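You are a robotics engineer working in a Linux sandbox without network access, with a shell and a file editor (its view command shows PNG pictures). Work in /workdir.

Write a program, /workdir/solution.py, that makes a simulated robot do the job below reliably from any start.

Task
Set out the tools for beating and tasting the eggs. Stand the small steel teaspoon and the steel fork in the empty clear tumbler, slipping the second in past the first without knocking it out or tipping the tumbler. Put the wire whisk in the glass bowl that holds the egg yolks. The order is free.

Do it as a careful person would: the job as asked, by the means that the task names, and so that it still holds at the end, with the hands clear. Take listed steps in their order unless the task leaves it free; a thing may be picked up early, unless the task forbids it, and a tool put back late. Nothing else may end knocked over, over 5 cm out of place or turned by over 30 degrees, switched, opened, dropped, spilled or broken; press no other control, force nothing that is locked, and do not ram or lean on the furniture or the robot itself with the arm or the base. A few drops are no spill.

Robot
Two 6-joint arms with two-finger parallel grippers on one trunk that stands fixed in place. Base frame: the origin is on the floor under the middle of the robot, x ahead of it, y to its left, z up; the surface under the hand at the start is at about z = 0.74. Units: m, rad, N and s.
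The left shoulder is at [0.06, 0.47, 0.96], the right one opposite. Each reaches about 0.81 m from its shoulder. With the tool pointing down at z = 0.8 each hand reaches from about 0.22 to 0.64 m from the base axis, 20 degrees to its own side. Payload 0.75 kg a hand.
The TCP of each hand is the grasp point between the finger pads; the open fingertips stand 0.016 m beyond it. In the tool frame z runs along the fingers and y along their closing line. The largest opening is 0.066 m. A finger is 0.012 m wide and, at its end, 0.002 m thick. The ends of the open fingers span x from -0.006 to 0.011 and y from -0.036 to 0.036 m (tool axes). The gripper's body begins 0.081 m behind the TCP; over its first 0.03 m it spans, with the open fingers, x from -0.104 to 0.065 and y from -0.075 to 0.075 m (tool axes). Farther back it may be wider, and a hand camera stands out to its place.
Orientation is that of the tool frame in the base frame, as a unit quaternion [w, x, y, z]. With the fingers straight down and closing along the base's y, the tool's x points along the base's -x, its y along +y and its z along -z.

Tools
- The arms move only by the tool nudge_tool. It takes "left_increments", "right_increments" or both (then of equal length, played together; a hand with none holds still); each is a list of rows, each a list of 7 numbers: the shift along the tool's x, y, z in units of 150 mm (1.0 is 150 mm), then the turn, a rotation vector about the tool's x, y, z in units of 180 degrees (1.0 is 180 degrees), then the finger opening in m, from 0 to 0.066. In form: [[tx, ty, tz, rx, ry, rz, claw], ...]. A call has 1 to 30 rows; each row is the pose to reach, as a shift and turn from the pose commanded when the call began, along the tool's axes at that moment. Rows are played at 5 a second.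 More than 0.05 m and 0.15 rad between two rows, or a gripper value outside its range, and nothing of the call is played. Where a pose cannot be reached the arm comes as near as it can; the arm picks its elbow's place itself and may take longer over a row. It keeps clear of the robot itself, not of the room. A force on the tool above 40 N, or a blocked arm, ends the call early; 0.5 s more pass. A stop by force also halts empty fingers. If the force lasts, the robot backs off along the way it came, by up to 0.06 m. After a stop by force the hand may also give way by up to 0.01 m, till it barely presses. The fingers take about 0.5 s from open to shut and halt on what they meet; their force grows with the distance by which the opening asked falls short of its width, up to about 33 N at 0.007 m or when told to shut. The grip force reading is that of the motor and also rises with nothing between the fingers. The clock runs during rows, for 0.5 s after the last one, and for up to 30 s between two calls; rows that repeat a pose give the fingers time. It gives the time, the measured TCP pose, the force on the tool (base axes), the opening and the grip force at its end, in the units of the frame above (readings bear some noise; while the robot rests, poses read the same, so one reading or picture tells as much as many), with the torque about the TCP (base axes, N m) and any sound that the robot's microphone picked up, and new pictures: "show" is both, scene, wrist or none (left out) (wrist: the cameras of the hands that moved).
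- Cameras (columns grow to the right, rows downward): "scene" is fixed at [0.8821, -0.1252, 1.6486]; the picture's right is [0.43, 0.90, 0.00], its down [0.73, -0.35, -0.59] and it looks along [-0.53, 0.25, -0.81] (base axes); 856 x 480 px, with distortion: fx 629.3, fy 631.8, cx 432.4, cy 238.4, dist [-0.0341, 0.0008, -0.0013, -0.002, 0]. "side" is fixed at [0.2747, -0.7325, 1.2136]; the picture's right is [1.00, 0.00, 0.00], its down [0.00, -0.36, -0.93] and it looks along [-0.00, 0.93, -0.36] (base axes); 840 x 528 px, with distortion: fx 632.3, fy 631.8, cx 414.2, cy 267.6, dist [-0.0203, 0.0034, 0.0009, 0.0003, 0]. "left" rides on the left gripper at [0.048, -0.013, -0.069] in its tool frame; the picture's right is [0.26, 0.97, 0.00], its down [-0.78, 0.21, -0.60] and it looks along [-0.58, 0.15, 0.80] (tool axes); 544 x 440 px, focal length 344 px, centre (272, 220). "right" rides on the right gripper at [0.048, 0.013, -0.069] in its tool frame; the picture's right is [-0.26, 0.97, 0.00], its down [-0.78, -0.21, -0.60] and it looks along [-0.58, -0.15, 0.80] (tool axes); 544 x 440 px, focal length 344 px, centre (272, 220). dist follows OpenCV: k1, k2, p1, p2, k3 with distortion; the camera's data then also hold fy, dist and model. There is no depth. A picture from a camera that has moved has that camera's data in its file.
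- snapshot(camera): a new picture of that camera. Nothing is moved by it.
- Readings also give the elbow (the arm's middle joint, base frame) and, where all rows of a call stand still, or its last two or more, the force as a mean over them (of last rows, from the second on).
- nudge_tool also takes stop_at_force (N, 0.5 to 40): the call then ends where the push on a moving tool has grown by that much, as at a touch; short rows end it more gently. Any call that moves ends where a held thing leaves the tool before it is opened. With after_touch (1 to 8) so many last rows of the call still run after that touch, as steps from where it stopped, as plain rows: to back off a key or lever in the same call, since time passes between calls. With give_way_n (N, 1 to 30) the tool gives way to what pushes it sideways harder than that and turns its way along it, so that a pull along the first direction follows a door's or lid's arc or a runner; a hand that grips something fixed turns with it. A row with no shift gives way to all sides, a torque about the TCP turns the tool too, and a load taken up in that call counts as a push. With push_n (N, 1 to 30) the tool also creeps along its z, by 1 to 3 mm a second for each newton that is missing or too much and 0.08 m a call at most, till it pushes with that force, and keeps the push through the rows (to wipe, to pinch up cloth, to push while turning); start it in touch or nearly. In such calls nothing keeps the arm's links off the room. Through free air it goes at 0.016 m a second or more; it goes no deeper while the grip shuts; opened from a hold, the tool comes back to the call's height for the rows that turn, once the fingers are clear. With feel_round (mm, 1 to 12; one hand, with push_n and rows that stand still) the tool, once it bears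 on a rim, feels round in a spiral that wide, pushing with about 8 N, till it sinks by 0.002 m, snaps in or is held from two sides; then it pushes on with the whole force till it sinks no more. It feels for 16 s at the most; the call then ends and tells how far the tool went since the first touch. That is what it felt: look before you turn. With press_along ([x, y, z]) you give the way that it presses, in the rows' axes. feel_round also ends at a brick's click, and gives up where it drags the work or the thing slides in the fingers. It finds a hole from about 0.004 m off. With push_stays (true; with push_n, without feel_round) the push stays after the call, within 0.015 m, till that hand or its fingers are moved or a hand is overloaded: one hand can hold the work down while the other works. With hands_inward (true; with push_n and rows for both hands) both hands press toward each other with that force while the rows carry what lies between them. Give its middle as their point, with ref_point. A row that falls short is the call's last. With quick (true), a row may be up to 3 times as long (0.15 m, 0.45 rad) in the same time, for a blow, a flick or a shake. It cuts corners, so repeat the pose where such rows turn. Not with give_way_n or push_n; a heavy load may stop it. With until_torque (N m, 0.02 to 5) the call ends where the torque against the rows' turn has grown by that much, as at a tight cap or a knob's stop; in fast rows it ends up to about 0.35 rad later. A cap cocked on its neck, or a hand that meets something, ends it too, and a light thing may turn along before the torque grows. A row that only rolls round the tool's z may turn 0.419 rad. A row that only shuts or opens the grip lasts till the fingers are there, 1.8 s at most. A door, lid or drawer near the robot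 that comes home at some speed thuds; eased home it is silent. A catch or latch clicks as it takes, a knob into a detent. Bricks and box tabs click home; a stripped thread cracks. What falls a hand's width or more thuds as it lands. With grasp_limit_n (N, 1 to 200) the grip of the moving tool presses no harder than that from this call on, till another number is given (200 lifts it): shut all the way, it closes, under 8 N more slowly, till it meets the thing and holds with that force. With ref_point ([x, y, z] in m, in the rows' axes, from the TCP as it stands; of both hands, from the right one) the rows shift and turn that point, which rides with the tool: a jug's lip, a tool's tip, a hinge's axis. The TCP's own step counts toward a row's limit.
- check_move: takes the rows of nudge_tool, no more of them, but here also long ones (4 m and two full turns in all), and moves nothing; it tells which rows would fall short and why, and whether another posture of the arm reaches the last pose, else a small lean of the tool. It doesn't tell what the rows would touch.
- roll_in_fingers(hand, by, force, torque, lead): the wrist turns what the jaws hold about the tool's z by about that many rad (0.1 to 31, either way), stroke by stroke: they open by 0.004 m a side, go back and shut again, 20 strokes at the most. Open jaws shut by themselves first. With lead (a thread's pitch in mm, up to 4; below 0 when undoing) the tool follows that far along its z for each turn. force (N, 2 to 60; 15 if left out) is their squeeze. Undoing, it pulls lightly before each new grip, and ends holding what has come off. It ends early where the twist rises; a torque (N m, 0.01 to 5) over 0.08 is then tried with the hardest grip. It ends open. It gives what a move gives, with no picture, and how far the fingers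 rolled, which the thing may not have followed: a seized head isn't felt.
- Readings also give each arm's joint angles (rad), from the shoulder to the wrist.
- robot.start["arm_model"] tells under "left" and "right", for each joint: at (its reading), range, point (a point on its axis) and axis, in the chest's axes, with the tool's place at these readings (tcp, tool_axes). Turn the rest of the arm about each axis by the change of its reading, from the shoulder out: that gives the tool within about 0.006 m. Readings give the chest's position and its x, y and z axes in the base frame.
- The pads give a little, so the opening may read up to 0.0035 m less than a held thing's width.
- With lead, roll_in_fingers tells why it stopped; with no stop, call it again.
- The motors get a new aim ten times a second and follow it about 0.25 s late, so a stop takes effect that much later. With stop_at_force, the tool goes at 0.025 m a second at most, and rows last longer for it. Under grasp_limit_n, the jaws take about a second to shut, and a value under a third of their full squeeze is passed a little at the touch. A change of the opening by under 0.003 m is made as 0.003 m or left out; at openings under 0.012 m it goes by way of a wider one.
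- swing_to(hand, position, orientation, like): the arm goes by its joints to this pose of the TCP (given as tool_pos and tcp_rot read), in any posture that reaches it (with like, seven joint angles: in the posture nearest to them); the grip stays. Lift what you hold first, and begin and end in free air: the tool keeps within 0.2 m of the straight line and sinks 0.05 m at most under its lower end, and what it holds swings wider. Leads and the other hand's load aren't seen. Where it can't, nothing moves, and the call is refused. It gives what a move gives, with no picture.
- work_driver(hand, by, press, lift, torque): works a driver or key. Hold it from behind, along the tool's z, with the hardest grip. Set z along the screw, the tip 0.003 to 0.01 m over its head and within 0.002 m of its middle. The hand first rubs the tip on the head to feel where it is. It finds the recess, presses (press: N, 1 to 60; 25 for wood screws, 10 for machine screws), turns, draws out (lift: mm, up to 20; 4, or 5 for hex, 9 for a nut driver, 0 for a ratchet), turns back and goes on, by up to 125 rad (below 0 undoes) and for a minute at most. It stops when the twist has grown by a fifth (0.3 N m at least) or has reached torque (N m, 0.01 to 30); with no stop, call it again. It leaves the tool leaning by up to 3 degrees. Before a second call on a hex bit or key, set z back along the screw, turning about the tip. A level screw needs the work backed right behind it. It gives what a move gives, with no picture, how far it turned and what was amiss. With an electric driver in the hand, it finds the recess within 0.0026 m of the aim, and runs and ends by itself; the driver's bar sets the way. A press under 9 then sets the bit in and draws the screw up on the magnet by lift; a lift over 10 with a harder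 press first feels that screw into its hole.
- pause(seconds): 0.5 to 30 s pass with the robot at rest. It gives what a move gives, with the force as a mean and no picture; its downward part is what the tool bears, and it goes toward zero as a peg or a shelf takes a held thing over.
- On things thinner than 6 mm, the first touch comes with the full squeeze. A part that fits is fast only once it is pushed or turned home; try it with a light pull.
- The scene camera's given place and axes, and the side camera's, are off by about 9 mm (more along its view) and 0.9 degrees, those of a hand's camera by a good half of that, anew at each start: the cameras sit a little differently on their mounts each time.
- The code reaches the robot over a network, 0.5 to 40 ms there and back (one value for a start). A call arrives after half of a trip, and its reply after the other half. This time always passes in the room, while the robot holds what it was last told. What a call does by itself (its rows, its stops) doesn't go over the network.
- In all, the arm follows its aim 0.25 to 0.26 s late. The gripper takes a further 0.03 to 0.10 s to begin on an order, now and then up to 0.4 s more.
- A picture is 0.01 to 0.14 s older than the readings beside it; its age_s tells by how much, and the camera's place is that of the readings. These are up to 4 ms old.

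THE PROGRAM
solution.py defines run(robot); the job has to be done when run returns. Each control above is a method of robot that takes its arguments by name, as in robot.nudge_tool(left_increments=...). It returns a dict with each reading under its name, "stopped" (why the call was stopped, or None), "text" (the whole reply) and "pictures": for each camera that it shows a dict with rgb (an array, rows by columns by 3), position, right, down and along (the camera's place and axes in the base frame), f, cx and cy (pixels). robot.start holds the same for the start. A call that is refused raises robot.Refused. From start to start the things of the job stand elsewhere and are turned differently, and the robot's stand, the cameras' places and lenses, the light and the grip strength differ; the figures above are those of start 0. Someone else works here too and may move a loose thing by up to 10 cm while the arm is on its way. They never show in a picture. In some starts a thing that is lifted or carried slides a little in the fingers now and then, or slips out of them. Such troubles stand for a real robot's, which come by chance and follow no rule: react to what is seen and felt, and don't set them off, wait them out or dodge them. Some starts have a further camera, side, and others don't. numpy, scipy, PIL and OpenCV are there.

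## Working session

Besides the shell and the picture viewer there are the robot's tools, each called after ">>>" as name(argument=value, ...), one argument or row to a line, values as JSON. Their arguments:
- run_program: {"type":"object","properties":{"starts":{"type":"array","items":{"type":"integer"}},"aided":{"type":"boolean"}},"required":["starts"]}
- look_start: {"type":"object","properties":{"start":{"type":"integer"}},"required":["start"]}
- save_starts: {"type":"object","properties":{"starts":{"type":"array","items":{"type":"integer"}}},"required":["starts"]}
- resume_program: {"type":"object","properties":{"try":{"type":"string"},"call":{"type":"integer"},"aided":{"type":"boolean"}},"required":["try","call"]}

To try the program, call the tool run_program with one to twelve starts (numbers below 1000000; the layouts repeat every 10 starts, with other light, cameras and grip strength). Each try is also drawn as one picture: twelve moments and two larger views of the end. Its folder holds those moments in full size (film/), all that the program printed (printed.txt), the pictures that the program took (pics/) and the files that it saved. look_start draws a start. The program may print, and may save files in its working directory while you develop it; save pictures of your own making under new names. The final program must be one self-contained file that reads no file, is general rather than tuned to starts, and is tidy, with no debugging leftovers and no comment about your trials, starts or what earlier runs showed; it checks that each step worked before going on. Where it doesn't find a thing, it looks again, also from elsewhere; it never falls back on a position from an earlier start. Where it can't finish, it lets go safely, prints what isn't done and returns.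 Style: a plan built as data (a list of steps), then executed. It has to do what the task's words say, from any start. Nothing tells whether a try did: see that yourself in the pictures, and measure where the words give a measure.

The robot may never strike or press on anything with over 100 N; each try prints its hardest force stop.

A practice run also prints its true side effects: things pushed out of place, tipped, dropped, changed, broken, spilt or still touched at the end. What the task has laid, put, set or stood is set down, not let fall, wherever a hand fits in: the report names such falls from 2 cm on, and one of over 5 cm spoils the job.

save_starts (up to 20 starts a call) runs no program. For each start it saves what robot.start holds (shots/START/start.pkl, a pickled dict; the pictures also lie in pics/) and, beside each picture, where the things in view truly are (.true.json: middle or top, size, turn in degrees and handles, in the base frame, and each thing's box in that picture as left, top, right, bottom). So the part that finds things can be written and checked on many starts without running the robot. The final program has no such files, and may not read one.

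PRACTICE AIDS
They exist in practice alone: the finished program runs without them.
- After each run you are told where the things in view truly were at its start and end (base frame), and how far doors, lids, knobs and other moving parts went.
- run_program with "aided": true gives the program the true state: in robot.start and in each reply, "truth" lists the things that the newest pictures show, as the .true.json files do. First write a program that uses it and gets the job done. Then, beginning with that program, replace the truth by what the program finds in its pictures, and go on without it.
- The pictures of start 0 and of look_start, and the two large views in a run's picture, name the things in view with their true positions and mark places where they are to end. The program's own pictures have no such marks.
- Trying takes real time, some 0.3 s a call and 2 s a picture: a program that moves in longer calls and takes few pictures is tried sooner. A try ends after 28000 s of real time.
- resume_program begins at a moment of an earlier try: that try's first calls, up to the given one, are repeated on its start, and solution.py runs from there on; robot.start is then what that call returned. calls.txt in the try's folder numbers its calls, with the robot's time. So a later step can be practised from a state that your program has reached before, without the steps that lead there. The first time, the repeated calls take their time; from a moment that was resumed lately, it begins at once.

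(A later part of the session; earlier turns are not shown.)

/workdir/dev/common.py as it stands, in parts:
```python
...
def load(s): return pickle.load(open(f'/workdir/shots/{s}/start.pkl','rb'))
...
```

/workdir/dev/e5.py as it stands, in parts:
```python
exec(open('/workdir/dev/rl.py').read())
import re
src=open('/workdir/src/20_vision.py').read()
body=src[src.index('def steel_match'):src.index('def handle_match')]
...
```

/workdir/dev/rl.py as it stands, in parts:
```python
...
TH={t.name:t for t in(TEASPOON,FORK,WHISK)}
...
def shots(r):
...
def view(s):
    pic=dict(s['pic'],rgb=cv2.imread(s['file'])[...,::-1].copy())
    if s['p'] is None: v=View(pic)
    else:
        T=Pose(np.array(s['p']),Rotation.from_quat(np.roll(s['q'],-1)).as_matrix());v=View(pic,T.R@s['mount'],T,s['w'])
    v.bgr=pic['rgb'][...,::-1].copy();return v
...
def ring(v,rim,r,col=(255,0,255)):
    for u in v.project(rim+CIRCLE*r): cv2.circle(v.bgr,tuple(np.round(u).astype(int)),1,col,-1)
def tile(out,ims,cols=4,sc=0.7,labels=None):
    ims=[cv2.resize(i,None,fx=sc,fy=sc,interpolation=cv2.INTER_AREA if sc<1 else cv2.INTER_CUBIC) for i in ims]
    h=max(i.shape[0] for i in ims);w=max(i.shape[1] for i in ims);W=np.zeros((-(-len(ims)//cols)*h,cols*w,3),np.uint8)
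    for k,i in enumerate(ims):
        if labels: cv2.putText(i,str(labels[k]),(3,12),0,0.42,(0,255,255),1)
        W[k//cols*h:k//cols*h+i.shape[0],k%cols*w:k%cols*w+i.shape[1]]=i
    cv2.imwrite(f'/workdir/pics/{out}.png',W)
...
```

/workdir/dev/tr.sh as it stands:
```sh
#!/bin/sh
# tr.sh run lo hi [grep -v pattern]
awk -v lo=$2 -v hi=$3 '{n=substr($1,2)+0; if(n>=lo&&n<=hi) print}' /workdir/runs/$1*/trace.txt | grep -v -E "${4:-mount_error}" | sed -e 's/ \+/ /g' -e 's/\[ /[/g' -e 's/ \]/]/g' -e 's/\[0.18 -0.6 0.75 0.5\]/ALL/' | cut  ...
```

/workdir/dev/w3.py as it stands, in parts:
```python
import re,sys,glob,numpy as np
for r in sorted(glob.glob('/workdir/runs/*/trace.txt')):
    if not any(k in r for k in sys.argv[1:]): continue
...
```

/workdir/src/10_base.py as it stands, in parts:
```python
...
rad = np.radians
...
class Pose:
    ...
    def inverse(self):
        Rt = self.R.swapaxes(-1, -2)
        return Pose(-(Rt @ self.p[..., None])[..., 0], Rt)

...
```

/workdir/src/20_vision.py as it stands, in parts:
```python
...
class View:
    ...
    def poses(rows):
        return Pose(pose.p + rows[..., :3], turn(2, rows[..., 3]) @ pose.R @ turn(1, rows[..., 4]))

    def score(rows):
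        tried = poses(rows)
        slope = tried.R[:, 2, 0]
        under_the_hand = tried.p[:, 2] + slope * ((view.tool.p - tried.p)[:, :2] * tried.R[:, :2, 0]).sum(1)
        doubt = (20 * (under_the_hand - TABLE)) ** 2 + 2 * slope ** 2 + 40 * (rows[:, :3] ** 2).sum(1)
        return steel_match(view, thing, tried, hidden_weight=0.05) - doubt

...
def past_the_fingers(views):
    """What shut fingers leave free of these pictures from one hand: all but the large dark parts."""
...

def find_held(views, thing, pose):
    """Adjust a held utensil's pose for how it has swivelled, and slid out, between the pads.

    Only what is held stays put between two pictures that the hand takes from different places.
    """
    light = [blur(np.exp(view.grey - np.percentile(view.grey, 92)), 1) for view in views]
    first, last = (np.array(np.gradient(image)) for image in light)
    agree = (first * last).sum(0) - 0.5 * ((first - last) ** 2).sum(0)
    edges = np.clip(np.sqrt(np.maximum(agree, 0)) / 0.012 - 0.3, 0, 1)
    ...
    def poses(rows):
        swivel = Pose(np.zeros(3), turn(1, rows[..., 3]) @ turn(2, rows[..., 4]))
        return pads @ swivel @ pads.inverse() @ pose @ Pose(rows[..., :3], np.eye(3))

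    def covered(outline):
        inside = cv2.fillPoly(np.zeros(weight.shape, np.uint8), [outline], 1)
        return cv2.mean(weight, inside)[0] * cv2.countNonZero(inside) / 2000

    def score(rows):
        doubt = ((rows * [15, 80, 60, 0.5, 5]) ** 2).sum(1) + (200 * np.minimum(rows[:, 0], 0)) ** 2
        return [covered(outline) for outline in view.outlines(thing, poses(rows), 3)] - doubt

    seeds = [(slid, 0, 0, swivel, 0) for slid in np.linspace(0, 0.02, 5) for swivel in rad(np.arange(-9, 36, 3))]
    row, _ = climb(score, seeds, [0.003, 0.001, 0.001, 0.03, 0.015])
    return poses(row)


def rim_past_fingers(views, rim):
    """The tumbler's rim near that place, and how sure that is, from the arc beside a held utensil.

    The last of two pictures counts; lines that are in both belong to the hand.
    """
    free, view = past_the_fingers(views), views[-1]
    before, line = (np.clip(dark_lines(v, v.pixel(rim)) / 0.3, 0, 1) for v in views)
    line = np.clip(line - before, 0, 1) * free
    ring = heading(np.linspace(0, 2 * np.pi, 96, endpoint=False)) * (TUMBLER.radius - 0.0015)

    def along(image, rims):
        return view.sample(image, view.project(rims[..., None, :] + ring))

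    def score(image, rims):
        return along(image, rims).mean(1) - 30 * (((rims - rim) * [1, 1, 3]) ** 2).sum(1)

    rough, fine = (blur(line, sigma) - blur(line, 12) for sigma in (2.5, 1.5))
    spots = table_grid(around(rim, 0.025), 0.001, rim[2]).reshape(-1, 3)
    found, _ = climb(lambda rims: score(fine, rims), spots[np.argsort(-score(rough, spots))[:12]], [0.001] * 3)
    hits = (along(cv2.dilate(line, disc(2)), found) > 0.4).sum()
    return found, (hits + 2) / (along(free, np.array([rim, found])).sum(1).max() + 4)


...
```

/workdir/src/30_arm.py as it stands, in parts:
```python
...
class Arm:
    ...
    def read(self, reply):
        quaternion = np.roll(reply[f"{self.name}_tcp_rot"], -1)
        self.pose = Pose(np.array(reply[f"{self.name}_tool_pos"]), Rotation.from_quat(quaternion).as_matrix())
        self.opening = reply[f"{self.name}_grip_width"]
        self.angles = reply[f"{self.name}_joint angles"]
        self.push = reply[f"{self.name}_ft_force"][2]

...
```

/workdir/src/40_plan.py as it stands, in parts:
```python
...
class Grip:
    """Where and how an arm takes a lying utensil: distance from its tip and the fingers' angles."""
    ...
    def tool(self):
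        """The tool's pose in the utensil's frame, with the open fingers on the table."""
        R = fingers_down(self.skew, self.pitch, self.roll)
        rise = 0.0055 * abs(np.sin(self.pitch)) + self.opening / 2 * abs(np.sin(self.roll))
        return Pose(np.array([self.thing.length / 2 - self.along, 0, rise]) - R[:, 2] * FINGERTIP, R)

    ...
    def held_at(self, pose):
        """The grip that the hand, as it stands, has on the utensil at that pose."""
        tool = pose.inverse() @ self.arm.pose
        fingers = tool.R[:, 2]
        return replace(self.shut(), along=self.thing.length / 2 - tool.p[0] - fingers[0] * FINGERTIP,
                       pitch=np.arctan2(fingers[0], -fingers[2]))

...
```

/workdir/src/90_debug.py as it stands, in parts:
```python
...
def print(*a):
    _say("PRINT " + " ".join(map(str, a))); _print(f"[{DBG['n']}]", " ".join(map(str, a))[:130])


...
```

>>> run_program(
  starts=[31,32,34,35,36,37],
  aided=true,
)

```text
start 31: the program ran to its end; ended at 333 s after 233 calls; force stops 0; side effects: none; picture: runs/021_start31/film.png
truly, at the start (base frame, m): teaspoon middle [0.4, -0.1, 0.747], turned 0.0 degrees; tumbler top [0.389, 0.024, 0.752], turned 137.0 degrees; fork middle [0.321, -0.182, 0.751], turned -177.0 degrees; whisk middle [0.396, -0.36, 0.767], turned -100.0 degrees; glass bowl middle [0.583, 0.221, 0.783], turned 0.0 degrees; tumbler middle [0.389, 0.024, 0.786], turned 137.0 degrees; burnt crumb middle [0.256, 0.22, 0.743], turned 95.0 degrees; clean paper towel middle [0.378, 0.205, 0.74], its own corners [[0.264, 0.09, 0.74], [0.492, 0.09, 0.74], [0.492, 0.32, 0.74], [0.264, 0.32, 0.74]], 100% lying open; stained paper towel middle [0.358, 0.238, 0.741], its own corners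 [[0.233, 0.123, 0.74], [0.483, 0.125, 0.741], [0.482, 0.353, 0.74], [0.23, 0.351, 0.74]], 100% lying open; piece of mozzarella middle [0.573, -0.091, 0.754], turned 114.0 degrees; piece of mozzarella middle [0.594, -0.025, 0.754], turned 167.0 degrees; piece of mozzarella middle [0.62, -0.141, 0.754], turned 71.0 degrees; basil leaf middle [0.604, -0.109, 0.752], turned 140.0 degrees; egg yolk middle [0.557, 0.21, 0.749]
truly, at the end (base frame, m): teaspoon middle [0.407, 0.047, 0.816], turned 177.0 degrees; tumbler top [0.389, 0.024, 0.752], turned 137.0 degrees; fork middle [0.386, 0.055, 0.831], turned -89.0 degrees; whisk middle [0.532, 0.221, 0.826], turned 0.0 degrees; glass bowl middle [0.583, 0.221, 0.783], turned 0.0 degrees; cast-iron skillet middle [0.36, 0.57, 0.783], turned 73.0 degrees; bacon rasher middle [0.318, 0.5, 0.765]; bacon rasher middle [0.347, 0.536, 0.765]; bacon rasher middle [0.33, 0.457, 0.764]; bacon rasher middle [0.361, 0.575, 0.764]; bacon rasher middle [0.4, 0.475, 0.765]; round wooden board middle [0.345, 0.508, 0.748], turned 20.0 degrees; cling film middle [0.537, 0.411, 0.817], turned -7.0 degrees; basting brush middle [0.639, 0.443, 0.837], turned -11.0 degrees; sauce tub middle [0.571, 0.407, 0.785], turned -7.0 degrees; stained paper towel middle [0.358, 0.238, 0.741], its own corners [[0.233, 0.123, 0.74], [0.483, 0.125, 0.741], [0.482, 0.353, 0.74], [0.23, 0.351, 0.74]], 100% lying open
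[84] fork: the right arm was stopped: stopped in row 5 (right hand): the held thing left the tool; the commanded pose is now the measur
[138] whisk: the whisk is no longer there
END calls=233 t=333 cpu=35

start 32: the program ran to its end; ended at 500 s after 308 calls; force stops 0; side effects: none; picture: runs/021_start32/film.png
truly, at the start (base frame, m): teaspoon middle [0.3, -0.101, 0.747], turned 103.0 degrees; tumbler top [0.342, 0.064, 0.752], turned -62.0 degrees; fork middle [0.356, -0.217, 0.751], turned 90.0 degrees; whisk middle [0.29, -0.331, 0.767], turned -86.0 degrees; glass bowl middle [0.583, 0.271, 0.783], turned 0.0 degrees; tumbler middle [0.342, 0.064, 0.786], turned -62.0 degrees; burnt crumb middle [0.256, 0.27, 0.743], turned 95.0 degrees; clean paper towel middle [0.378, 0.255, 0.74], its own corners [[0.264, 0.14, 0.74], [0.492, 0.14, 0.74], [0.492, 0.37, 0.74], [0.264, 0.37, 0.74]], 100% lying open; stained paper towel middle [0.358, 0.288, 0.741], its own corners [[0.233, 0.173, 0.74], [0.483, 0.175, 0.741], [0.482, 0.403, 0.74], [0.23, 0.401, 0.74]], 100% lying open; piece of mozzarella middle [0.573, -0.041, 0.754], turned 114.0 degrees; piece of mozzarella middle [0.62, -0.091, 0.754], turned 71.0 degrees; basil leaf middle [0.604, -0.059, 0.752], turned 140.0 degrees; plain pizza base middle [0.64, -0.33, 0.75], turned 80.0 degrees; pizza pan middle [0.64, -0.33, 0.747], turned 0.0 degrees
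truly, at the end (base frame, m): teaspoon middle [0.337, 0.086, 0.81], turned -32.0 degrees; tumbler top [0.342, 0.064, 0.752], turned -62.0 degrees; fork middle [0.357, 0.07, 0.84], turned -145.0 degrees; whisk middle [0.543, 0.239, 0.826], turned 40.0 degrees; glass bowl middle [0.583, 0.271, 0.783], turned 0.0 degrees; cast-iron skillet middle [0.36, 0.62, 0.783], turned 73.0 degrees; bacon rasher middle [0.318, 0.55, 0.765]; bacon rasher middle [0.33, 0.507, 0.764]; bacon rasher middle [0.347, 0.586, 0.765]; bacon rasher middle [0.4, 0.525, 0.765]; round wooden board middle [0.345, 0.558, 0.748], turned 20.0 degrees; bacon rasher middle [0.361, 0.625, 0.764]; cling film middle [0.537, 0.461, 0.817], turned -7.0 degrees; basting brush middle [0.639, 0.493, 0.837], turned -11.0 degrees; sauce tub middle [0.571, 0.457, 0.785], turned -7.0 degrees; stained paper towel middle [0.358, 0.288, 0.741], its own corners [[0.233, 0.173, 0.74], [0.483, 0.175, 0.741], [0.482, 0.403, 0.74], [0.23, 0.401, 0.74]], 100% lying open
[79] teaspoon: the teaspoon does not lie as expected
[195] whisk: the whisk or the bowl of yolks is nowhere to be seen
END calls=308 t=500 cpu=78

start 34: the program ran to its end; ended at 460 s after 318 calls; force stops 0; side effects: none; picture: runs/021_start34/film.png
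truly, at the start (base frame, m): teaspoon middle [0.295, -0.004, 0.747], turned -136.0 degrees; tumbler top [0.41, 0.031, 0.752], turned 86.0 degrees; fork middle [0.319, -0.126, 0.751], turned 13.0 degrees; whisk middle [0.32, -0.31, 0.766], turned -19.0 degrees; glass bowl middle [0.583, 0.271, 0.783], turned 0.0 degrees; tumbler middle [0.41, 0.031, 0.786], turned 86.0 degrees; clean paper towel middle [0.378, 0.255, 0.74], its own corners [[0.264, 0.14, 0.74], [0.492, 0.14, 0.74], [0.492, 0.37, 0.74], [0.264, 0.37, 0.74]], 100% lying open; stained paper towel middle [0.358, 0.288, 0.741], its own corners [[0.233, 0.173, 0.74], [0.483, 0.175, 0.741], [0.482, 0.403, 0.74], [0.23, 0.401, 0.74]], 100% lying open; piece of mozzarella middle [0.573, -0.041, 0.754], turned 114.0 degrees; piece of mozzarella middle [0.62, -0.091, 0.754], turned 71.0 degrees; basil leaf middle [0.604, -0.059, 0.752], turned 140.0 degrees; egg yolk middle [0.557, 0.26, 0.749]; piece of mozzarella middle [0.594, 0.025, 0.754], turned 167.0 degrees; piece of mozzarella middle [0.634, -0.023, 0.754], turned 160.0 degrees; plain pizza base middle [0.64, -0.33, 0.75], turned 80.0 degrees; egg yolk middle [0.599, 0.272, 0.749]
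truly, at the end (base frame, m): teaspoon middle [0.435, 0.018, 0.815], turned -152.0 degrees; tumbler top [0.41, 0.031, 0.752], turned 87.0 degrees; fork middle [0.414, 0.0, 0.831], turned 101.0 degrees; whisk middle [0.538, 0.267, 0.827], turned -1.0 degrees; glass bowl middle [0.59, 0.271, 0.783], turned -1.0 degrees; cast-iron skillet middle [0.36, 0.62, 0.783], turned 73.0 degrees; bacon rasher middle [0.318, 0.55, 0.765]; bacon rasher middle [0.33, 0.507, 0.764]; bacon rasher middle [0.347, 0.586, 0.765]; bacon rasher middle [0.4, 0.525, 0.765]; round wooden board middle [0.345, 0.558, 0.748], turned 20.0 degrees; bacon rasher middle [0.361, 0.625, 0.764]; cling film middle [0.537, 0.461, 0.817], turned -7.0 degrees; basting brush middle [0.639, 0.493, 0.837], turned -11.0 degrees; sauce tub middle [0.571, 0.457, 0.785], turned -7.0 degrees; stained paper towel middle [0.358, 0.288, 0.741], its own corners [[0.233, 0.173, 0.74], [0.483, 0.175, 0.741], [0.482, 0.403, 0.74], [0.23, 0.401, 0.74]], 100% lying open
END calls=318 t=460 cpu=60

start 35: the program ran to its end; ended at 955 s after 699 calls; force stops 0; side effects: none; picture: runs/021_start35/film.png
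truly, at the start (base frame, m): teaspoon middle [0.419, -0.021, 0.747], turned 111.0 degrees; tumbler top [0.319, 0.069, 0.752], turned 171.0 degrees; fork middle [0.353, -0.142, 0.751], turned -171.0 degrees; whisk middle [0.36, -0.22, 0.767], turned 0.0 degrees; glass bowl middle [0.583, 0.271, 0.783], turned 0.0 degrees; tumbler middle [0.319, 0.069, 0.786], turned 171.0 degrees; clean paper towel middle [0.378, 0.255, 0.74], its own corners [[0.264, 0.14, 0.74], [0.492, 0.14, 0.74], [0.492, 0.37, 0.74], [0.264, 0.37, 0.74]], 100% lying open; burnt crumb middle [0.256, 0.27, 0.743], turned 95.0 degrees; stained paper towel middle [0.358, 0.288, 0.741], its own corners [[0.233, 0.173, 0.74], [0.483, 0.175, 0.741], [0.482, 0.403, 0.74], [0.23, 0.401, 0.74]], 100% lying open; piece of mozzarella middle [0.573, -0.041, 0.754], turned 114.0 degrees; basil leaf middle [0.604, -0.059, 0.752], turned 140.0 degrees; piece of mozzarella middle [0.62, -0.091, 0.754], turned 71.0 degrees; egg yolk middle [0.557, 0.26, 0.749]; piece of mozzarella middle [0.594, 0.025, 0.754], turned 167.0 degrees; piece of mozzarella middle [0.634, -0.023, 0.754], turned 160.0 degrees; margherita pizza middle [0.64, -0.025, 0.75], turned 40.0 degrees
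truly, at the end (base frame, m): teaspoon middle [0.31, 0.079, 0.807], turned -54.0 degrees; tumbler top [0.319, 0.07, 0.752], turned 171.0 degrees; fork middle [0.391, 0.014, 0.751], turned -129.0 degrees; whisk middle [0.539, 0.289, 0.827], turned -8.0 degrees; glass bowl middle [0.588, 0.271, 0.783], turned 0.0 degrees; cast-iron skillet middle [0.36, 0.62, 0.783], turned 73.0 degrees; bacon rasher middle [0.33, 0.507, 0.764]; bacon rasher middle [0.318, 0.55, 0.765]; bacon rasher middle [0.347, 0.586, 0.765]; bacon rasher middle [0.4, 0.525, 0.765]; cling film middle [0.537, 0.461, 0.817], turned -7.0 degrees; round wooden board middle [0.345, 0.558, 0.748], turned 20.0 degrees; bacon rasher middle [0.361, 0.625, 0.764]; basting brush middle [0.639, 0.493, 0.837], turned -11.0 degrees; sauce tub middle [0.571, 0.457, 0.785], turned -7.0 degrees; stained paper towel middle [0.358, 0.288, 0.741], its own corners [[0.233, 0.173, 0.74], [0.483, 0.175, 0.741], [0.482, 0.403, 0.74], [0.23, 0.401, 0.74]], 100% lying open
[31] teaspoon: the right arm was stopped: stopped in row 5 (right hand): the held thing left the tool; the commanded pose is now the me
[118] fork: the right arm was stopped: stopped in row 4 (right hand): the held thing left the tool; the commanded pose is now the measur
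[163] fork: the tumbler is no longer there
[211] fork: the tumbler is no longer there
[258] fork: the tumbler is no longer there
[308] fork: the tumbler is no longer there
[326] whisk: no hand gets at the whisk
[329] whisk: no hand gets at the whisk
[456] fork: the tumbler is no longer there
[511] fork: the tumbler is no longer there
[567] fork: the tumbler is no longer there
[623] fork: the tumbler is no longer there
[677] fork: the tumbler is no longer there
[699] Not done: the fork was not seen in the tumbler.
END calls=699 t=955 cpu=99

start 36: the program ran to its end; ended at 1151 s after 756 calls; force stops 0; side effects: paper towel was pushed out of place; picture: runs/021_start36/film.png
truly, at the start (base frame, m): teaspoon middle [0.357, -0.058, 0.747], turned -160.0 degrees; tumbler top [0.366, 0.078, 0.752], turned -123.0 degrees; fork middle [0.39, -0.12, 0.751], turned 0.0 degrees; whisk middle [0.36, -0.22, 0.767], turned 0.0 degrees; glass bowl middle [0.583, 0.271, 0.783], turned 0.0 degrees; tumbler middle [0.366, 0.078, 0.786], turned -123.0 degrees; clean paper towel middle [0.378, 0.255, 0.74], its own corners [[0.264, 0.14, 0.74], [0.492, 0.14, 0.74], [0.492, 0.37, 0.74], [0.264, 0.37, 0.74]], 100% lying open; burnt crumb middle [0.256, 0.27, 0.743], turned 95.0 degrees; stained paper towel middle [0.358, 0.288, 0.741], its own corners [[0.233, 0.173, 0.74], [0.483, 0.175, 0.741], [0.482, 0.403, 0.74], [0.23, 0.401, 0.74]], 100% lying open; egg yolk middle [0.557, 0.26, 0.749]; piece of mozzarella middle [0.594, 0.025, 0.754], turned 167.0 degrees; piece of mozzarella middle [0.573, -0.041, 0.754], turned 114.0 degrees; egg yolk middle [0.599, 0.272, 0.749]; cling film middle [0.537, 0.461, 0.817], turned -7.0 degrees; basil leaf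 middle [0.604, -0.059, 0.752], turned 140.0 degrees; piece of mozzarella middle [0.659, 0.041, 0.754], turned 3.0 degrees
truly, at the end (base frame, m): teaspoon middle [0.38, 0.076, 0.808], turned -171.0 degrees; tumbler top [0.366, 0.078, 0.752], turned -123.0 degrees; fork middle [0.35, -0.073, 0.742], turned -24.0 degrees; whisk middle [0.534, 0.282, 0.827], turned -18.0 degrees; glass bowl middle [0.584, 0.271, 0.783], turned 0.0 degrees; cast-iron skillet middle [0.36, 0.62, 0.783], turned 73.0 degrees; bacon rasher middle [0.318, 0.55, 0.765]; bacon rasher middle [0.33, 0.507, 0.764]; bacon rasher middle [0.347, 0.586, 0.765]; bacon rasher middle [0.4, 0.525, 0.765]; round wooden board middle [0.345, 0.558, 0.748], turned 20.0 degrees; cling film middle [0.537, 0.461, 0.817], turned -7.0 degrees; bacon rasher middle [0.361, 0.625, 0.764]; basting brush middle [0.639, 0.493, 0.837], turned -11.0 degrees; sauce tub middle [0.571, 0.457, 0.785], turned -7.0 degrees; burnt crumb middle [0.249, 0.27, 0.742], turned 44.0 degrees
[32] teaspoon: the right arm was stopped: stopped in row 4 (right hand): the held thing left the tool; the commanded pose is now the me
[87] teaspoon: the teaspoon does not lie as expected
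[97] teaspoon: the teaspoon is no longer there
[174] teaspoon: the teaspoon sits badly in the fingers
[285] fork: it is not clear what the tumbler holds
[317] fork: the fork is no longer there
[348] fork: the fork is not in the left hand
[423] fork: the left arm was stopped: stopped in row 5 (left hand): the held thing left the tool; the commanded pose is now the measured
[456] fork: the tumbler is no longer there
[477] whisk: no hand gets at the whisk
[603] fork: the tumbler is no longer there
[657] fork: the tumbler is no longer there
[703] fork: the fork or the tumbler is nowhere to be seen
[728] fork: the fork or the tumbler is nowhere to be seen
[755] fork: the fork or the tumbler is nowhere to be seen
[756] Not done: the fork was not seen in the tumbler.
END calls=756 t=1151 cpu=168

start 37: the program ran to its end; ended at 250 s after 183 calls; force stops 0; side effects: none; picture: runs/021_start37/film.png
truly, at the start (base frame, m): teaspoon middle [0.407, -0.016, 0.747], turned -109.0 degrees; tumbler top [0.297, 0.044, 0.752], turned -36.0 degrees; fork middle [0.357, -0.136, 0.751], turned -12.0 degrees; whisk middle [0.36, -0.22, 0.767], turned 0.0 degrees; glass bowl middle [0.583, 0.271, 0.783], turned 0.0 degrees; tumbler middle [0.297, 0.044, 0.786], turned -36.0 degrees; clean paper towel middle [0.378, 0.255, 0.74], its own corners [[0.264, 0.14, 0.74], [0.492, 0.14, 0.74], [0.492, 0.37, 0.74], [0.264, 0.37, 0.74]], 100% lying open; stained paper towel middle [0.358, 0.288, 0.741], its own corners [[0.233, 0.173, 0.74], [0.483, 0.175, 0.741], [0.482, 0.403, 0.74], [0.23, 0.401, 0.74]], 100% lying open; egg yolk middle [0.557, 0.26, 0.749]; piece of mozzarella middle [0.594, 0.025, 0.754], turned 167.0 degrees; piece of mozzarella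 middle [0.573, -0.041, 0.754], turned 114.0 degrees; egg yolk middle [0.599, 0.272, 0.749]; basil leaf middle [0.604, -0.059, 0.752], turned 140.0 degrees; piece of mozzarella middle [0.634, -0.023, 0.754], turned 160.0 degrees; piece of mozzarella middle [0.659, 0.041, 0.754], turned 3.0 degrees; margherita pizza middle [0.64, -0.025, 0.75], turned 40.0 degrees
truly, at the end (base frame, m): teaspoon middle [0.312, 0.064, 0.813], turned -177.0 degrees; tumbler top [0.297, 0.044, 0.752], turned -36.0 degrees; fork middle [0.276, 0.067, 0.831], turned -56.0 degrees; whisk middle [0.533, 0.271, 0.826], turned -1.0 degrees; glass bowl middle [0.584, 0.271, 0.783], turned 0.0 degrees; cast-iron skillet middle [0.36, 0.62, 0.783], turned 73.0 degrees; bacon rasher middle [0.318, 0.55, 0.765]; bacon rasher middle [0.33, 0.507, 0.764]; bacon rasher middle [0.347, 0.586, 0.765]; bacon rasher middle [0.4, 0.525, 0.765]; round wooden board middle [0.345, 0.558, 0.748], turned 20.0 degrees; bacon rasher middle [0.361, 0.625, 0.764]; cling film middle [0.537, 0.461, 0.817], turned -7.0 degrees; basting brush middle [0.639, 0.493, 0.837], turned -11.0 degrees; sauce tub middle [0.571, 0.457, 0.785], turned -7.0 degrees; stained paper towel middle [0.358, 0.288, 0.741], its own corners [[0.233, 0.173, 0.74], [0.483, 0.175, 0.741], [0.482, 0.403, 0.74], [0.23, 0.401, 0.74]], 100% lying open
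END calls=183 t=250 cpu=23
```

```bash
cd /workdir; python3 dev/an.py 021
```

```text
/021_start31 picks 6 looks 4 whisk -51 z0.826 t23 | 66:pick/fo whi 13mm t0; 67:pick/fo whi 85mm t0
/021_start32 picks 6 looks 35 whisk -51 z0.826 t23 | 37:pick/te for 22mm t0; 38:pick/te for 53mm t0
/021_start34 picks 6 looks 21 whisk -52 z0.828 t22 | 313:lower/wh gla 6mm t0
/021_start35 picks 14 looks 3 whisk -52 z0.827 t23 | 415:lower/wh gla 5mm t0; 620:bring/fo tea 36mm t54
/021_start36 picks 17 looks 44 whisk -50 z0.827 t23 | 282:FALL fork
/021_start37 picks 4 looks 1 whisk -50 z0.826 t23 | 
```

```bash
cd /workdir; export OMP_NUM_THREADS=1; grep -h "rim_past" runs/021_start3[56]/trace.txt | sed -e 's/ \+/ /g' | cut -c1-140 | sed 's/rim_past_fingers((V, V),//' | tr '\n' ' ' | fold -w 220; rm -f pics/m1.png; python3 - <<'E'
exec(open('dev/rl.py').read())
ims=[];L=[]
for r,ns in(('021_start35',(163,211,456)),('021_start36',(456,603,657))):
    S=[s for s in shots(r) if s['p'] is not None]
    for n in ns:
        k=min(range(len(S)),key=lambda k:abs(S[k]['n']-n));a,b=S[k-1],S[k];V=[view(a),view(b)]
        rim,sc=rim_past_fingers(V,b['rim']);fr=past_the_fingers(V)
        V[1].bgr[fr==0]=V[1].bgr[fr==0]*[1,1,1]//1+np.uint8([40,0,0]);ring(V[1],b['rim'],0.0385,(0,0,255));ring(V[1],rim,0.0385,(0,255,0))
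        ims+=[V[0].bgr,V[1].bgr];L+=[f"{r} {a['n']} {a['cam']}",f"{b['n']} {sc:.2f} {b['stack'][-1]}"]
tile('m1',ims,4,0.7,L)
E
```

```text
[67 100s]  [0.311 0.064 0.825]) -> ([0.309 0.066 0.825], 0.939) [0.0s] [72 104s]  [0.309 0.066 0.825]) -> ([0.313 0.063 0.824], 0.876) [0.1s] [163 232s]  [0.33 0.069 0.837]) -> ([0.33 0.068 0.837], 0.500) [0.1s] [211 301
s]  [0.33 0.068 0.836]) -> ([0.33 0.068 0.836], 0.500) [0.1s] [258 365s]  [0.33 0.069 0.837]) -> ([0.33 0.069 0.837], 0.500) [0.0s] [308 437s]  [0.331 0.066 0.835]) -> ([0.332 0.066 0.835], 0.500) [0.1s] [456 630s]  [0.3
18 0.057 0.834]) -> ([0.319 0.059 0.834], 0.500) [0.1s] [511 703s]  [0.322 0.056 0.839]) -> ([0.323 0.058 0.839], 0.500) [0.1s] [567 777s]  [0.326 0.063 0.836]) -> ([0.327 0.066 0.836], 0.500) [0.1s] [623 853s]  [0.325 0
.063 0.836]) -> ([0.326 0.066 0.836], 0.500) [0.1s] [677 926s]  [0.329 0.073 0.83 ]) -> ([0.329 0.077 0.83 ], 0.500) [0.1s] [174 254s]  [0.367 0.065 0.822]) -> ([0.366 0.067 0.822], 0.975) [0.1s] [227 329s]  [0.365 0.066
 0.822]) -> ([0.362 0.069 0.822], 0.958) [0.0s] [231 333s]  [0.362 0.069 0.822]) -> ([0.365 0.068 0.823], 0.999) [0.0s] [272 393s]  [0.371 0.075 0.834]) -> ([0.369 0.077 0.833], 0.962) [0.0s] [277 398s]  [0.369 0.077 0.8
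33]) -> ([0.366 0.075 0.829], 0.979) [0.1s] [456 643s]  [0.374 0.079 0.83 ]) -> ([0.374 0.079 0.83 ], 0.500) [0.1s] [603 847s]  [0.374 0.081 0.83 ]) -> ([0.374 0.081 0.83 ], 0.500) [0.1s] [657 929s]  [0.376 0.078 0.829])
 -> ([0.376 0.078 0.829], 0.500) [0.0s] 
```

View /workdir/pics/m1.png

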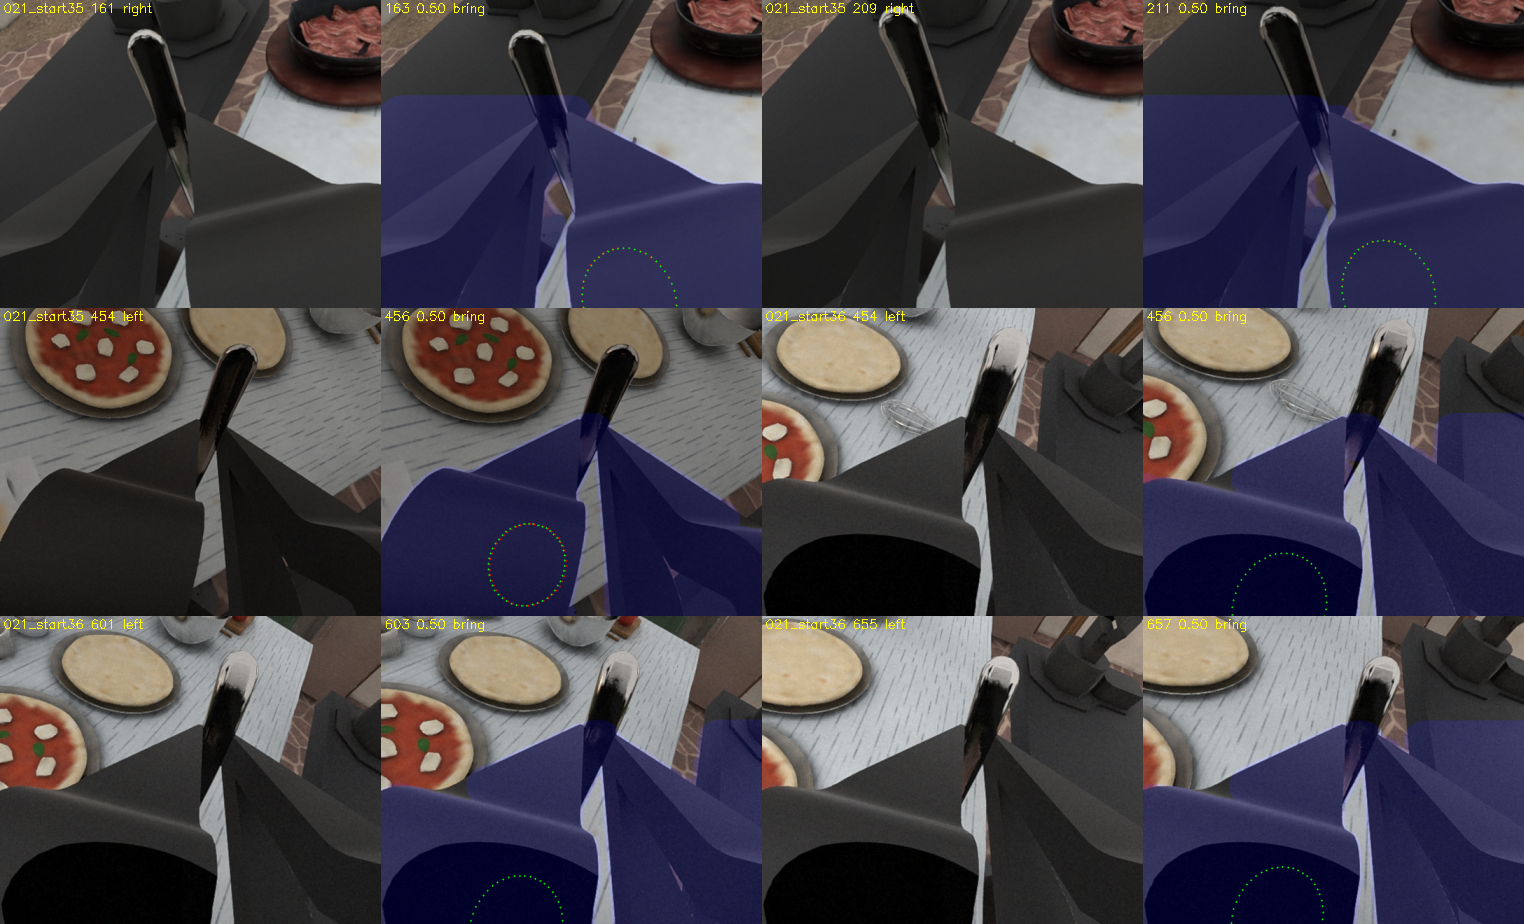

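```bash
cd /workdir; for r in 35 36; do echo == $r; grep -E "\] +(pick|set_down|bring)\(|PRINT|TRUE fork|set_fingers.*\(0.000|touch_down" runs/021_start$r/trace.txt | sed -e 's/ \+/ /g' -e 's/\[ /[/g' | awk '/pick\(.*fork/{p=1} /pick\(.*(whisk|teaspoon)/{p=0} p' | awk '/set_down|bring/{c=0;s=1} /pick/{s=0} /TRUE/&&s{last=$0;next} /pick|PRINT/&&last{print "   last " last;last=""} {print}' | sed -e 's/lag=.*w=/w=/' -e 's/ F=.*//' -e 's/ [0-9]*s\]/]/' | grep -v "touch_down.*w=0.00" | cut -c1-100 | head -$([ $r = 35 ] && echo 34 || echo 40); done
```

```text
== 35
[86] pick(G(right fork s=0.159 a=2 r=0 k=0))
[114] right.touch_down p=[0.41 -0.129 0.758] w=0.0333
[116] right.set_fingers p=[0.409 -0.13 0.758] w=0.0099
[117] TRUE fork [0.347, -0.145, 0.802] yaw -171.0 tilt 2
[117] bring(tumbler)
   last [118] TRUE fork [0.37, -0.144, 0.751] yaw -174.0 tilt 0
[118] PRINT fork: the right arm was stopped: stopped in row 4 (right hand): the held thing left the 
[126] pick(G(right fork s=0.159 a=2 r=0 k=0))
[155] right.touch_down p=[0.43 -0.134 0.758] w=0.0333
[157] TRUE fork [0.37, -0.141, 0.751] yaw -174.0 tilt 0
[157] right.set_fingers p=[0.429 -0.134 0.758] w=0.0099
[158] TRUE fork [0.365, -0.146, 0.8] yaw -175.0 tilt 2
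[158] bring(tumbler)
   last [162] TRUE fork [0.309, 0.081, 0.946] yaw -56.0 tilt 70
[163] PRINT fork: the tumbler is no longer there
[164] set_down(<[0.38 0. 0.74] yaw60 sl0>)
   last [179] TRUE fork [0.377, -0.004, 0.751] yaw 63.0 tilt 0
[185] pick(G(right fork s=0.159 a=2 r=0 k=-10))
[203] right.touch_down p=[0.349 -0.053 0.76 ] w=0.0337
[205] TRUE fork [0.382, -0.008, 0.751] yaw 53.0 tilt 1
[205] right.set_fingers p=[0.348 -0.052 0.759] w=0.0095
[206] TRUE fork [0.38, -0.014, 0.798] yaw 53.0 tilt 1
[206] bring(tumbler)
   last [210] TRUE fork [0.307, 0.084, 0.948] yaw -55.0 tilt 72
[211] PRINT fork: the tumbler is no longer there
[212] set_down(<[0.355 -0.1 0.74 ] yaw-30 sl0>)
   last [222] TRUE fork [0.352, -0.095, 0.752] yaw -26.0 tilt 2
[233] pick(G(right fork s=0.159 a=2 r=0 k=-10))
[251] right.touch_down p=[0.299 -0.071 0.759] w=0.0326
[253] TRUE fork [0.345, -0.104, 0.751] yaw -37.0 tilt 0
[253] right.set_fingers p=[0.3 -0.07 0.759] w=0.0095
[254] TRUE fork [0.344, -0.11, 0.803] yaw -37.0 tilt 2
[254] bring(tumbler)
   last [257] TRUE fork [0.307, 0.083, 0.948] yaw -56.0 tilt 72
== 36
[245] pick(G(right fork s=0.159 a=12 r=0 k=0))
[265] right.touch_down p=[0.319 -0.123 0.758] w=0.0342
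[267] right.set_fingers p=[0.319 -0.123 0.758] w=0.0106
[268] TRUE fork [0.385, -0.125, 0.776] yaw -1.0 tilt 23
[268] bring(tumbler)
   last [282] TRUE fork [0.381, 0.184, 0.742] yaw 132.0 tilt 175
[285] PRINT fork: it is not clear what the tumbler holds
[293] pick(G(left fork s=0.105 a=-12 r=12 k=0))
[316] left.touch_down p=[0.403 0.169 0.761] w=0.0336
[317] PRINT fork: the fork is no longer there
[322] pick(G(left fork s=0.092 a=-25 r=12 k=0))
[345] left.touch_down p=[0.382 0.189 0.761] w=0.0334
[348] TRUE fork [0.376, 0.18, 0.742] yaw 129.0 tilt 175
[348] left.set_fingers p=[0.382 0.189 0.76 ] w=0.0
[348] PRINT fork: the fork is not in the left hand
[349] TRUE fork [0.374, 0.178, 0.742] yaw 128.0 tilt 175
[354] pick(G(left fork s=0.092 a=-12 r=0 k=-12))
[378] left.touch_down p=[0.374 0.183 0.758] w=0.0337
[380] left.set_fingers p=[0.373 0.182 0.758] w=0.0062
[381] TRUE fork [0.37, 0.181, 0.796] yaw 116.0 tilt 172
[381] set_down(<[0.28 0.225 0.74 ] yaw90 sl0>)
   last [392] TRUE fork [0.278, 0.23, 0.744] yaw 94.0 tilt 176
[400] pick(G(left fork s=0.159 a=2 r=0 k=0))
[420] left.touch_down p=[0.281 0.174 0.757] w=0.0337
[422] left.set_fingers p=[0.282 0.174 0.757] w=0.0098
[423] TRUE fork [0.273, 0.237, 0.742] yaw 95.0 tilt 175
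[423] PRINT fork: the left arm was stopped: stopped in row 5 (left hand): the held thing left the to
[430] pick(G(left fork s=0.159 a=2 r=0 k=0))
[449] left.touch_down p=[0.28 0.179 0.757] w=0.0338
[451] left.set_fingers p=[0.281 0.18 0.757] w=0.0098
[452] TRUE fork [0.27, 0.243, 0.804] yaw 95.0 tilt 172
[452] bring(tumbler)
   last [455] TRUE fork [0.37, 0.047, 0.947] yaw 113.0 tilt 108
[456] PRINT fork: the tumbler is no longer there
[457] set_down(<[0.355 -0.05 0.74 ] yaw-15 sl0>)
   last [468] TRUE fork [0.346, -0.045, 0.743] yaw -11.0 tilt 175
[477] PRINT whisk: no hand gets at the whisk
[575] pick(G(left fork s=0.159 a=2 r=0 k=0))
[595] left.touch_down p=[0.285 -0.034 0.756] w=0.0322
[597] TRUE fork [0.346, -0.049, 0.742] yaw -11.0 tilt 175
```

```bash
cd /workdir; export OMP_NUM_THREADS=1; sh dev/tr.sh 021_start36 264 285 'mount_error|travel|find_vessel|refit' | sed -e 's/ F=\[[^]]*\]//' | cut -c1-150;  rm -f pics/m1.png; python3 - <<'E'
exec(open('dev/rl.py').read())
S=[s for s in shots('021_start36') if s['p'] is not None and 240<s['n']<286 and s['stack'][-1] in('sight','bring','lower','release')]
tile('m1',[view(s).bgr for s in S],3,0.7,[f"{s['n']} {s['stack'][-1]}" for s in S])
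E
```

```text
[265 381s] right.touch_down p=[0.319 -0.123 0.758] lag=[-1. -1. 4.] w=0.0342 (0.757, 0.016)
[266 381s] held_at(G(right fork s=0.159 a=12 r=0 k=0), <[0.379 -0.126 0.742] yaw-0 sl0>) -> G(right fork s=0.154 a=13 r=0 k=0) [0.0s]
[267 383s] right.set_fingers p=[0.319 -0.123 0.758] lag=[-1. -2. 4.] w=0.0106 (0.000, 0.000)
[268 384s] TRUE fork [0.385, -0.125, 0.776] yaw -1.0 tilt 23
[268 384s] bring(tumbler)
[269 390s] TRUE fork [0.342, 0.163, 0.985] yaw 100.0 tilt 130
[271 392s] TRUE fork [0.345, 0.167, 0.947] yaw 99.0 tilt 132
[271 392s] right.steer p=[0.361 0.104 1.016] lag=[-2. 2. 3.] w=0.0107 err [0.443 1.94 5.418] 1.0deg
[272 393s] rim_past_fingers((V, V), [0.371 0.075 0.834]) -> ([0.369 0.077 0.833], 0.962) [0.0s]
[272 393s] held_at(G(right fork s=0.154 a=13 r=0 k=0), <[0.362 0.124 0.946] yaw73 sl-88>) -> G(right fork s=0.159 a=31 r=0 k=0) [0.0s]
[273 395s] TRUE fork [0.352, 0.143, 0.931] yaw 98.0 tilt 113
[273 395s] right.steer p=[0.361 0.104 1.014] lag=[1. -1. -2.] w=0.0107 err [2.892 -2.462 -4.981] 0.2deg
[273 395s] lower(tumbler)
[275 397s] TRUE fork [0.35, 0.146, 0.917] yaw 98.0 tilt 113
[275 397s] right.steer p=[0.359 0.107 1.] lag=[2. -1. -0.] w=0.0107 err [0.892 0.238 2.219] 0.4deg
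[276 398s] TRUE fork [0.346, 0.146, 0.887] yaw 99.0 tilt 113
[276 398s] right.steer p=[0.355 0.107 0.97] lag=[0. -0. -7.] w=0.0107 err [-2.308 0.638 -6.581] 0.8deg
[277 398s] rim_past_fingers((V, V), [0.369 0.077 0.833]) -> ([0.366 0.075 0.829], 0.979) [0.1s]
[278 400s] TRUE fork [0.349, 0.146, 0.871] yaw 98.0 tilt 113
[278 400s] right.steer p=[0.357 0.106 0.954] lag=[-0. -0. -8.] w=0.0107 err [-0.308 -0.062 -1.181] 0.3deg
[279 400s] TRUE fork [0.347, 0.147, 0.862] yaw 98.0 tilt 113
[279 400s] right.steer p=[0.356 0.106 0.945] lag=[-2. 0. -3.] w=0.0107 err [-2.008 0.138 4.919] 0.6deg
[280 402s] TRUE fork [0.349, 0.148, 0.847] yaw 97.0 tilt 113
[280 402s] right.steer p=[0.358 0.107 0.93] lag=[-2. 1. 3.] w=0.0107 err [0.592 0.738 6.419] 0.7deg
[281 403s] TRUE fork [0.349, 0.147, 0.834] yaw 98.0 tilt 113
[281 403s] right.steer p=[0.359 0.106 0.917] lag=[-1. 1. 7.] w=0.0107 err [0.992 -0.062 3.519] 0.7deg
[281 403s] release(tumbler)
[282 404s] TRUE fork [0.381, 0.184, 0.742] yaw 132.0 tilt 175
[282 404s] right.set_fingers p=[0.359 0.106 0.917] lag=[-0. 1. 7.] w=0.0337 (0.034)
[283 407s] right.steer p=[0.365 0.068 0.963] lag=[-1. 3. -21.] w=0.0337 err [-0.234 1.883 -27.947] 2.3deg
[284 408s] right.set_fingers p=[0.365 0.067 0.963] lag=[-1. 2. -21.] w=0.0658 (0.066)
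[285 409s] find_leaning(fork, tumbler, [0.367 0.076 0.832], -1.396) -> (0.538, <[0.388 0.073 0.841] yaw-175 sl-57>) [0.4s]
[285 409s] find_leaning(teaspoon, tumbler, [0.367 0.076 0.832], 3.102) -> (0.825, <[0.379 0.072 0.809] yaw-172 sl-53>) [0.4s]
[285 409s] PRINT fork: it is not clear what the tumbler holds
[285 409s] attempt(fork, tumbler)
[285 409s] survey()
```

View /workdir/pics/m1.png

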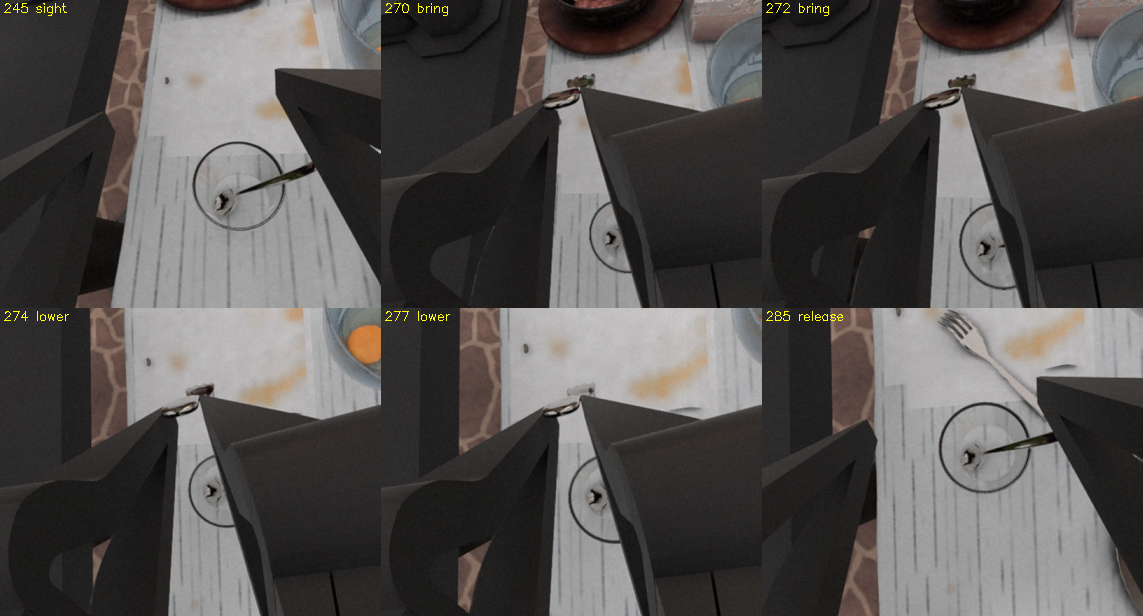

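```bash
cd /workdir; export OMP_NUM_THREADS=1; cat > dev/e6.py <<'E'
exec(open('/workdir/dev/rl.py').read())
src=open('/workdir/src/20_vision.py').read()
body=src[src.index('def find_held'):src.index('def rim_past')]
if 'row, _' in body:
    exec(body.replace("row, _ =","row, b =").replace("    return poses(row)","    global DB;DB=b,[max(score(np.array([(s,0,0,rad(a+d),0) for s in(0,0.01,0.02) for d in(-3,0,3)]))) for a in range(0,81,10)]\n    return poses(row)").replace("np.arange(-9, 36, 3)","np.arange(-9, 76, 3)"))
C='/workdir/data/held.pkl'
if not os.path.exists(C):
    D=[]
    for r in sorted(os.path.basename(d) for d in glob.glob('/workdir/runs/*') if os.path.basename(d)[:3] in('018','019','020','021')):
        try:S=[s for s in shots(r) if s['stack'][-1:]==['bring'] and s['load'] and s['load'][1]!='whisk' and s['p'] is not None]
        except Exception: continue
        D+=[(a,b) for a,b in zip(S,S[1:]) if b['n']-a['n']<=3]
    pickle.dump(D,open(C,'wb'))
E=[]
for a,b in pickle.load(open(C,'rb')):
    V=[view(a),view(b)];g=Grip(types.SimpleNamespace(pose=V[1].tool),TH[b['load'][1]],*b['load'][2:]);e=V[1].tool@g.tool().inverse()
    P=find_held(V,g.thing,e);h=g.held_at(P);t=b['truth'][g.thing.name]
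    sw=np.degrees(h.pitch-g.pitch);tr=t['tilt']+np.degrees(np.arcsin(e.R[2,0]));E.append((sw,tr,DB[0]))
    if abs(sw-tr)>7 or sw>12 or DB[0]<0.5: print(b['run'][1:3]+b['run'][9:],b['n'],g.thing.name[:3],f"a{np.degrees(g.pitch):.0f} slide {1000*(h.along-g.along):.0f} sw {sw:.0f} true {tr:.0f} sc {DB[0]:.2f}",np.round(DB[1],1))
E=np.array(E);print(len(E),np.percentile(E[:,2],[0,10,50,90]))
E
python3 dev/e6.py
```

```text
187 53 tea a31 slide 0 sw -4 true -3 sc 0.26 [ 0.2  0.1  0.1 -0.  -0.1 -0.1 -0.2 -0.1 -0.1]
191 38 tea a11 slide 5 sw 3 true 3 sc 0.44 [ 0.4  0.3  0.3  0.3 -0.1 -0.2 -0.2 -0.4 -0.5]
191 84 for a12 slide 0 sw -10 true -0 sc 1.72 [ 1.4  1.   0.4  0.1 -0.1 -0.2 -0.2 -0.2 -0.1]
194 68 tea a31 slide -0 sw 1 true -0 sc 0.32 [ 0.3  0.1  0.  -0.  -0.1 -0.2 -0.3 -0.5 -0.7]
197 34 tea a34 slide 0 sw -4 true -1 sc 0.31 [ 0.3  0.2  0.1 -0.  -0.1 -0.2 -0.2 -0.4 -0.5]
198 89 tea a9 slide -0 sw -5 true 3 sc 1.02 [ 0.9  0.7  0.5  0.3  0.  -0.2 -0.2 -0.3 -0.3]
199 156 for a12 slide -0 sw 4 true -3 sc 0.47 [ 0.4  0.4  0.4  0.3  0.  -0.2 -0.3 -0.4 -0.4]
2022 94 tea a30 slide 0 sw -0 true 27 sc 0.30 [ 0.3  0.3  0.2  0.1  0.1 -0.  -0.2 -0.4 -0.7]
2026 175 tea a22 slide -1 sw -4 true 1 sc 0.38 [ 0.2  0.2  0.2  0.1 -0.1 -0.2 -0.3 -0.4 -0.6]
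2027 34 tea a35 slide -0 sw -7 true -2 sc 0.37 [ 0.2  0.1  0.  -0.1 -0.1 -0.1 -0.2 -0.4 -0.5]
2131 43 tea a15 slide 1 sw -1 true -2 sc 0.49 [ 0.4  0.4  0.1  0.1 -0.  -0.1 -0.2 -0.1 -0.2]
2135 67 tea a33 slide 0 sw -11 true 7 sc 0.38 [ 0.3  0.2  0.1  0.  -0.1 -0.2 -0.3 -0.4 -0.5]
2135 456 for a12 slide 0 sw -9 true 1 sc 0.46 [ 0.2  0.2  0.2  0.1 -0.1 -0.2 -0.3 -0.3 -0.4]
2135 511 for a14 slide 3 sw 25 true 38 sc 0.28 [ 0.2  0.2  0.2  0.2  0.1 -0.1  0.2  0.2  0.1]
2135 567 for a22 slide 0 sw -11 true 37 sc 0.51 [ 0.3  0.3  0.2  0.1 -0.   0.1  0.2  0.2  0.1]
2135 623 for a22 slide 13 sw 79 true 44 sc 0.58 [ 0.2  0.2  0.2  0.1 -0.   0.1  0.3  0.4  0.5]
2135 677 for a30 slide 1 sw 46 true 39 sc 0.46 [0.3 0.3 0.2 0.1 0.3 0.4 0.1 0.  0. ]
2136 174 tea a9 slide 5 sw -6 true 23 sc 0.44 [ 0.4  0.4  0.4  0.3  0.2  0.1 -0.2 -0.1 -0.3]
2136 272 for a13 slide 4 sw 19 true 58 sc 0.40 [ 0.2  0.3  0.3  0.3  0.3  0.2 -0.   0.1 -0. ]
2136 456 for a2 slide 5 sw 14 true 35 sc 0.16 [ 0.   0.   0.1 -0.  -0.1 -0.2 -0.2 -0.4 -0.6]
2136 603 for a-0 slide -0 sw 8 true 36 sc 0.82 [ 0.7  0.8  0.7  0.3  0.  -0.1 -0.2 -0.3 -0.5]
2136 657 for a3 slide -1 sw 6 true 38 sc 0.54 [ 0.5  0.5  0.4  0.1 -0.1 -0.2 -0.2 -0.4 -0.5]
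2137 37 tea a34 slide 0 sw -7 true 4 sc 0.44 [ 0.3  0.2  0.1  0.  -0.  -0.  -0.2 -0.3 -0.4]
56 [0.156 0.347 0.853 1.862]
```

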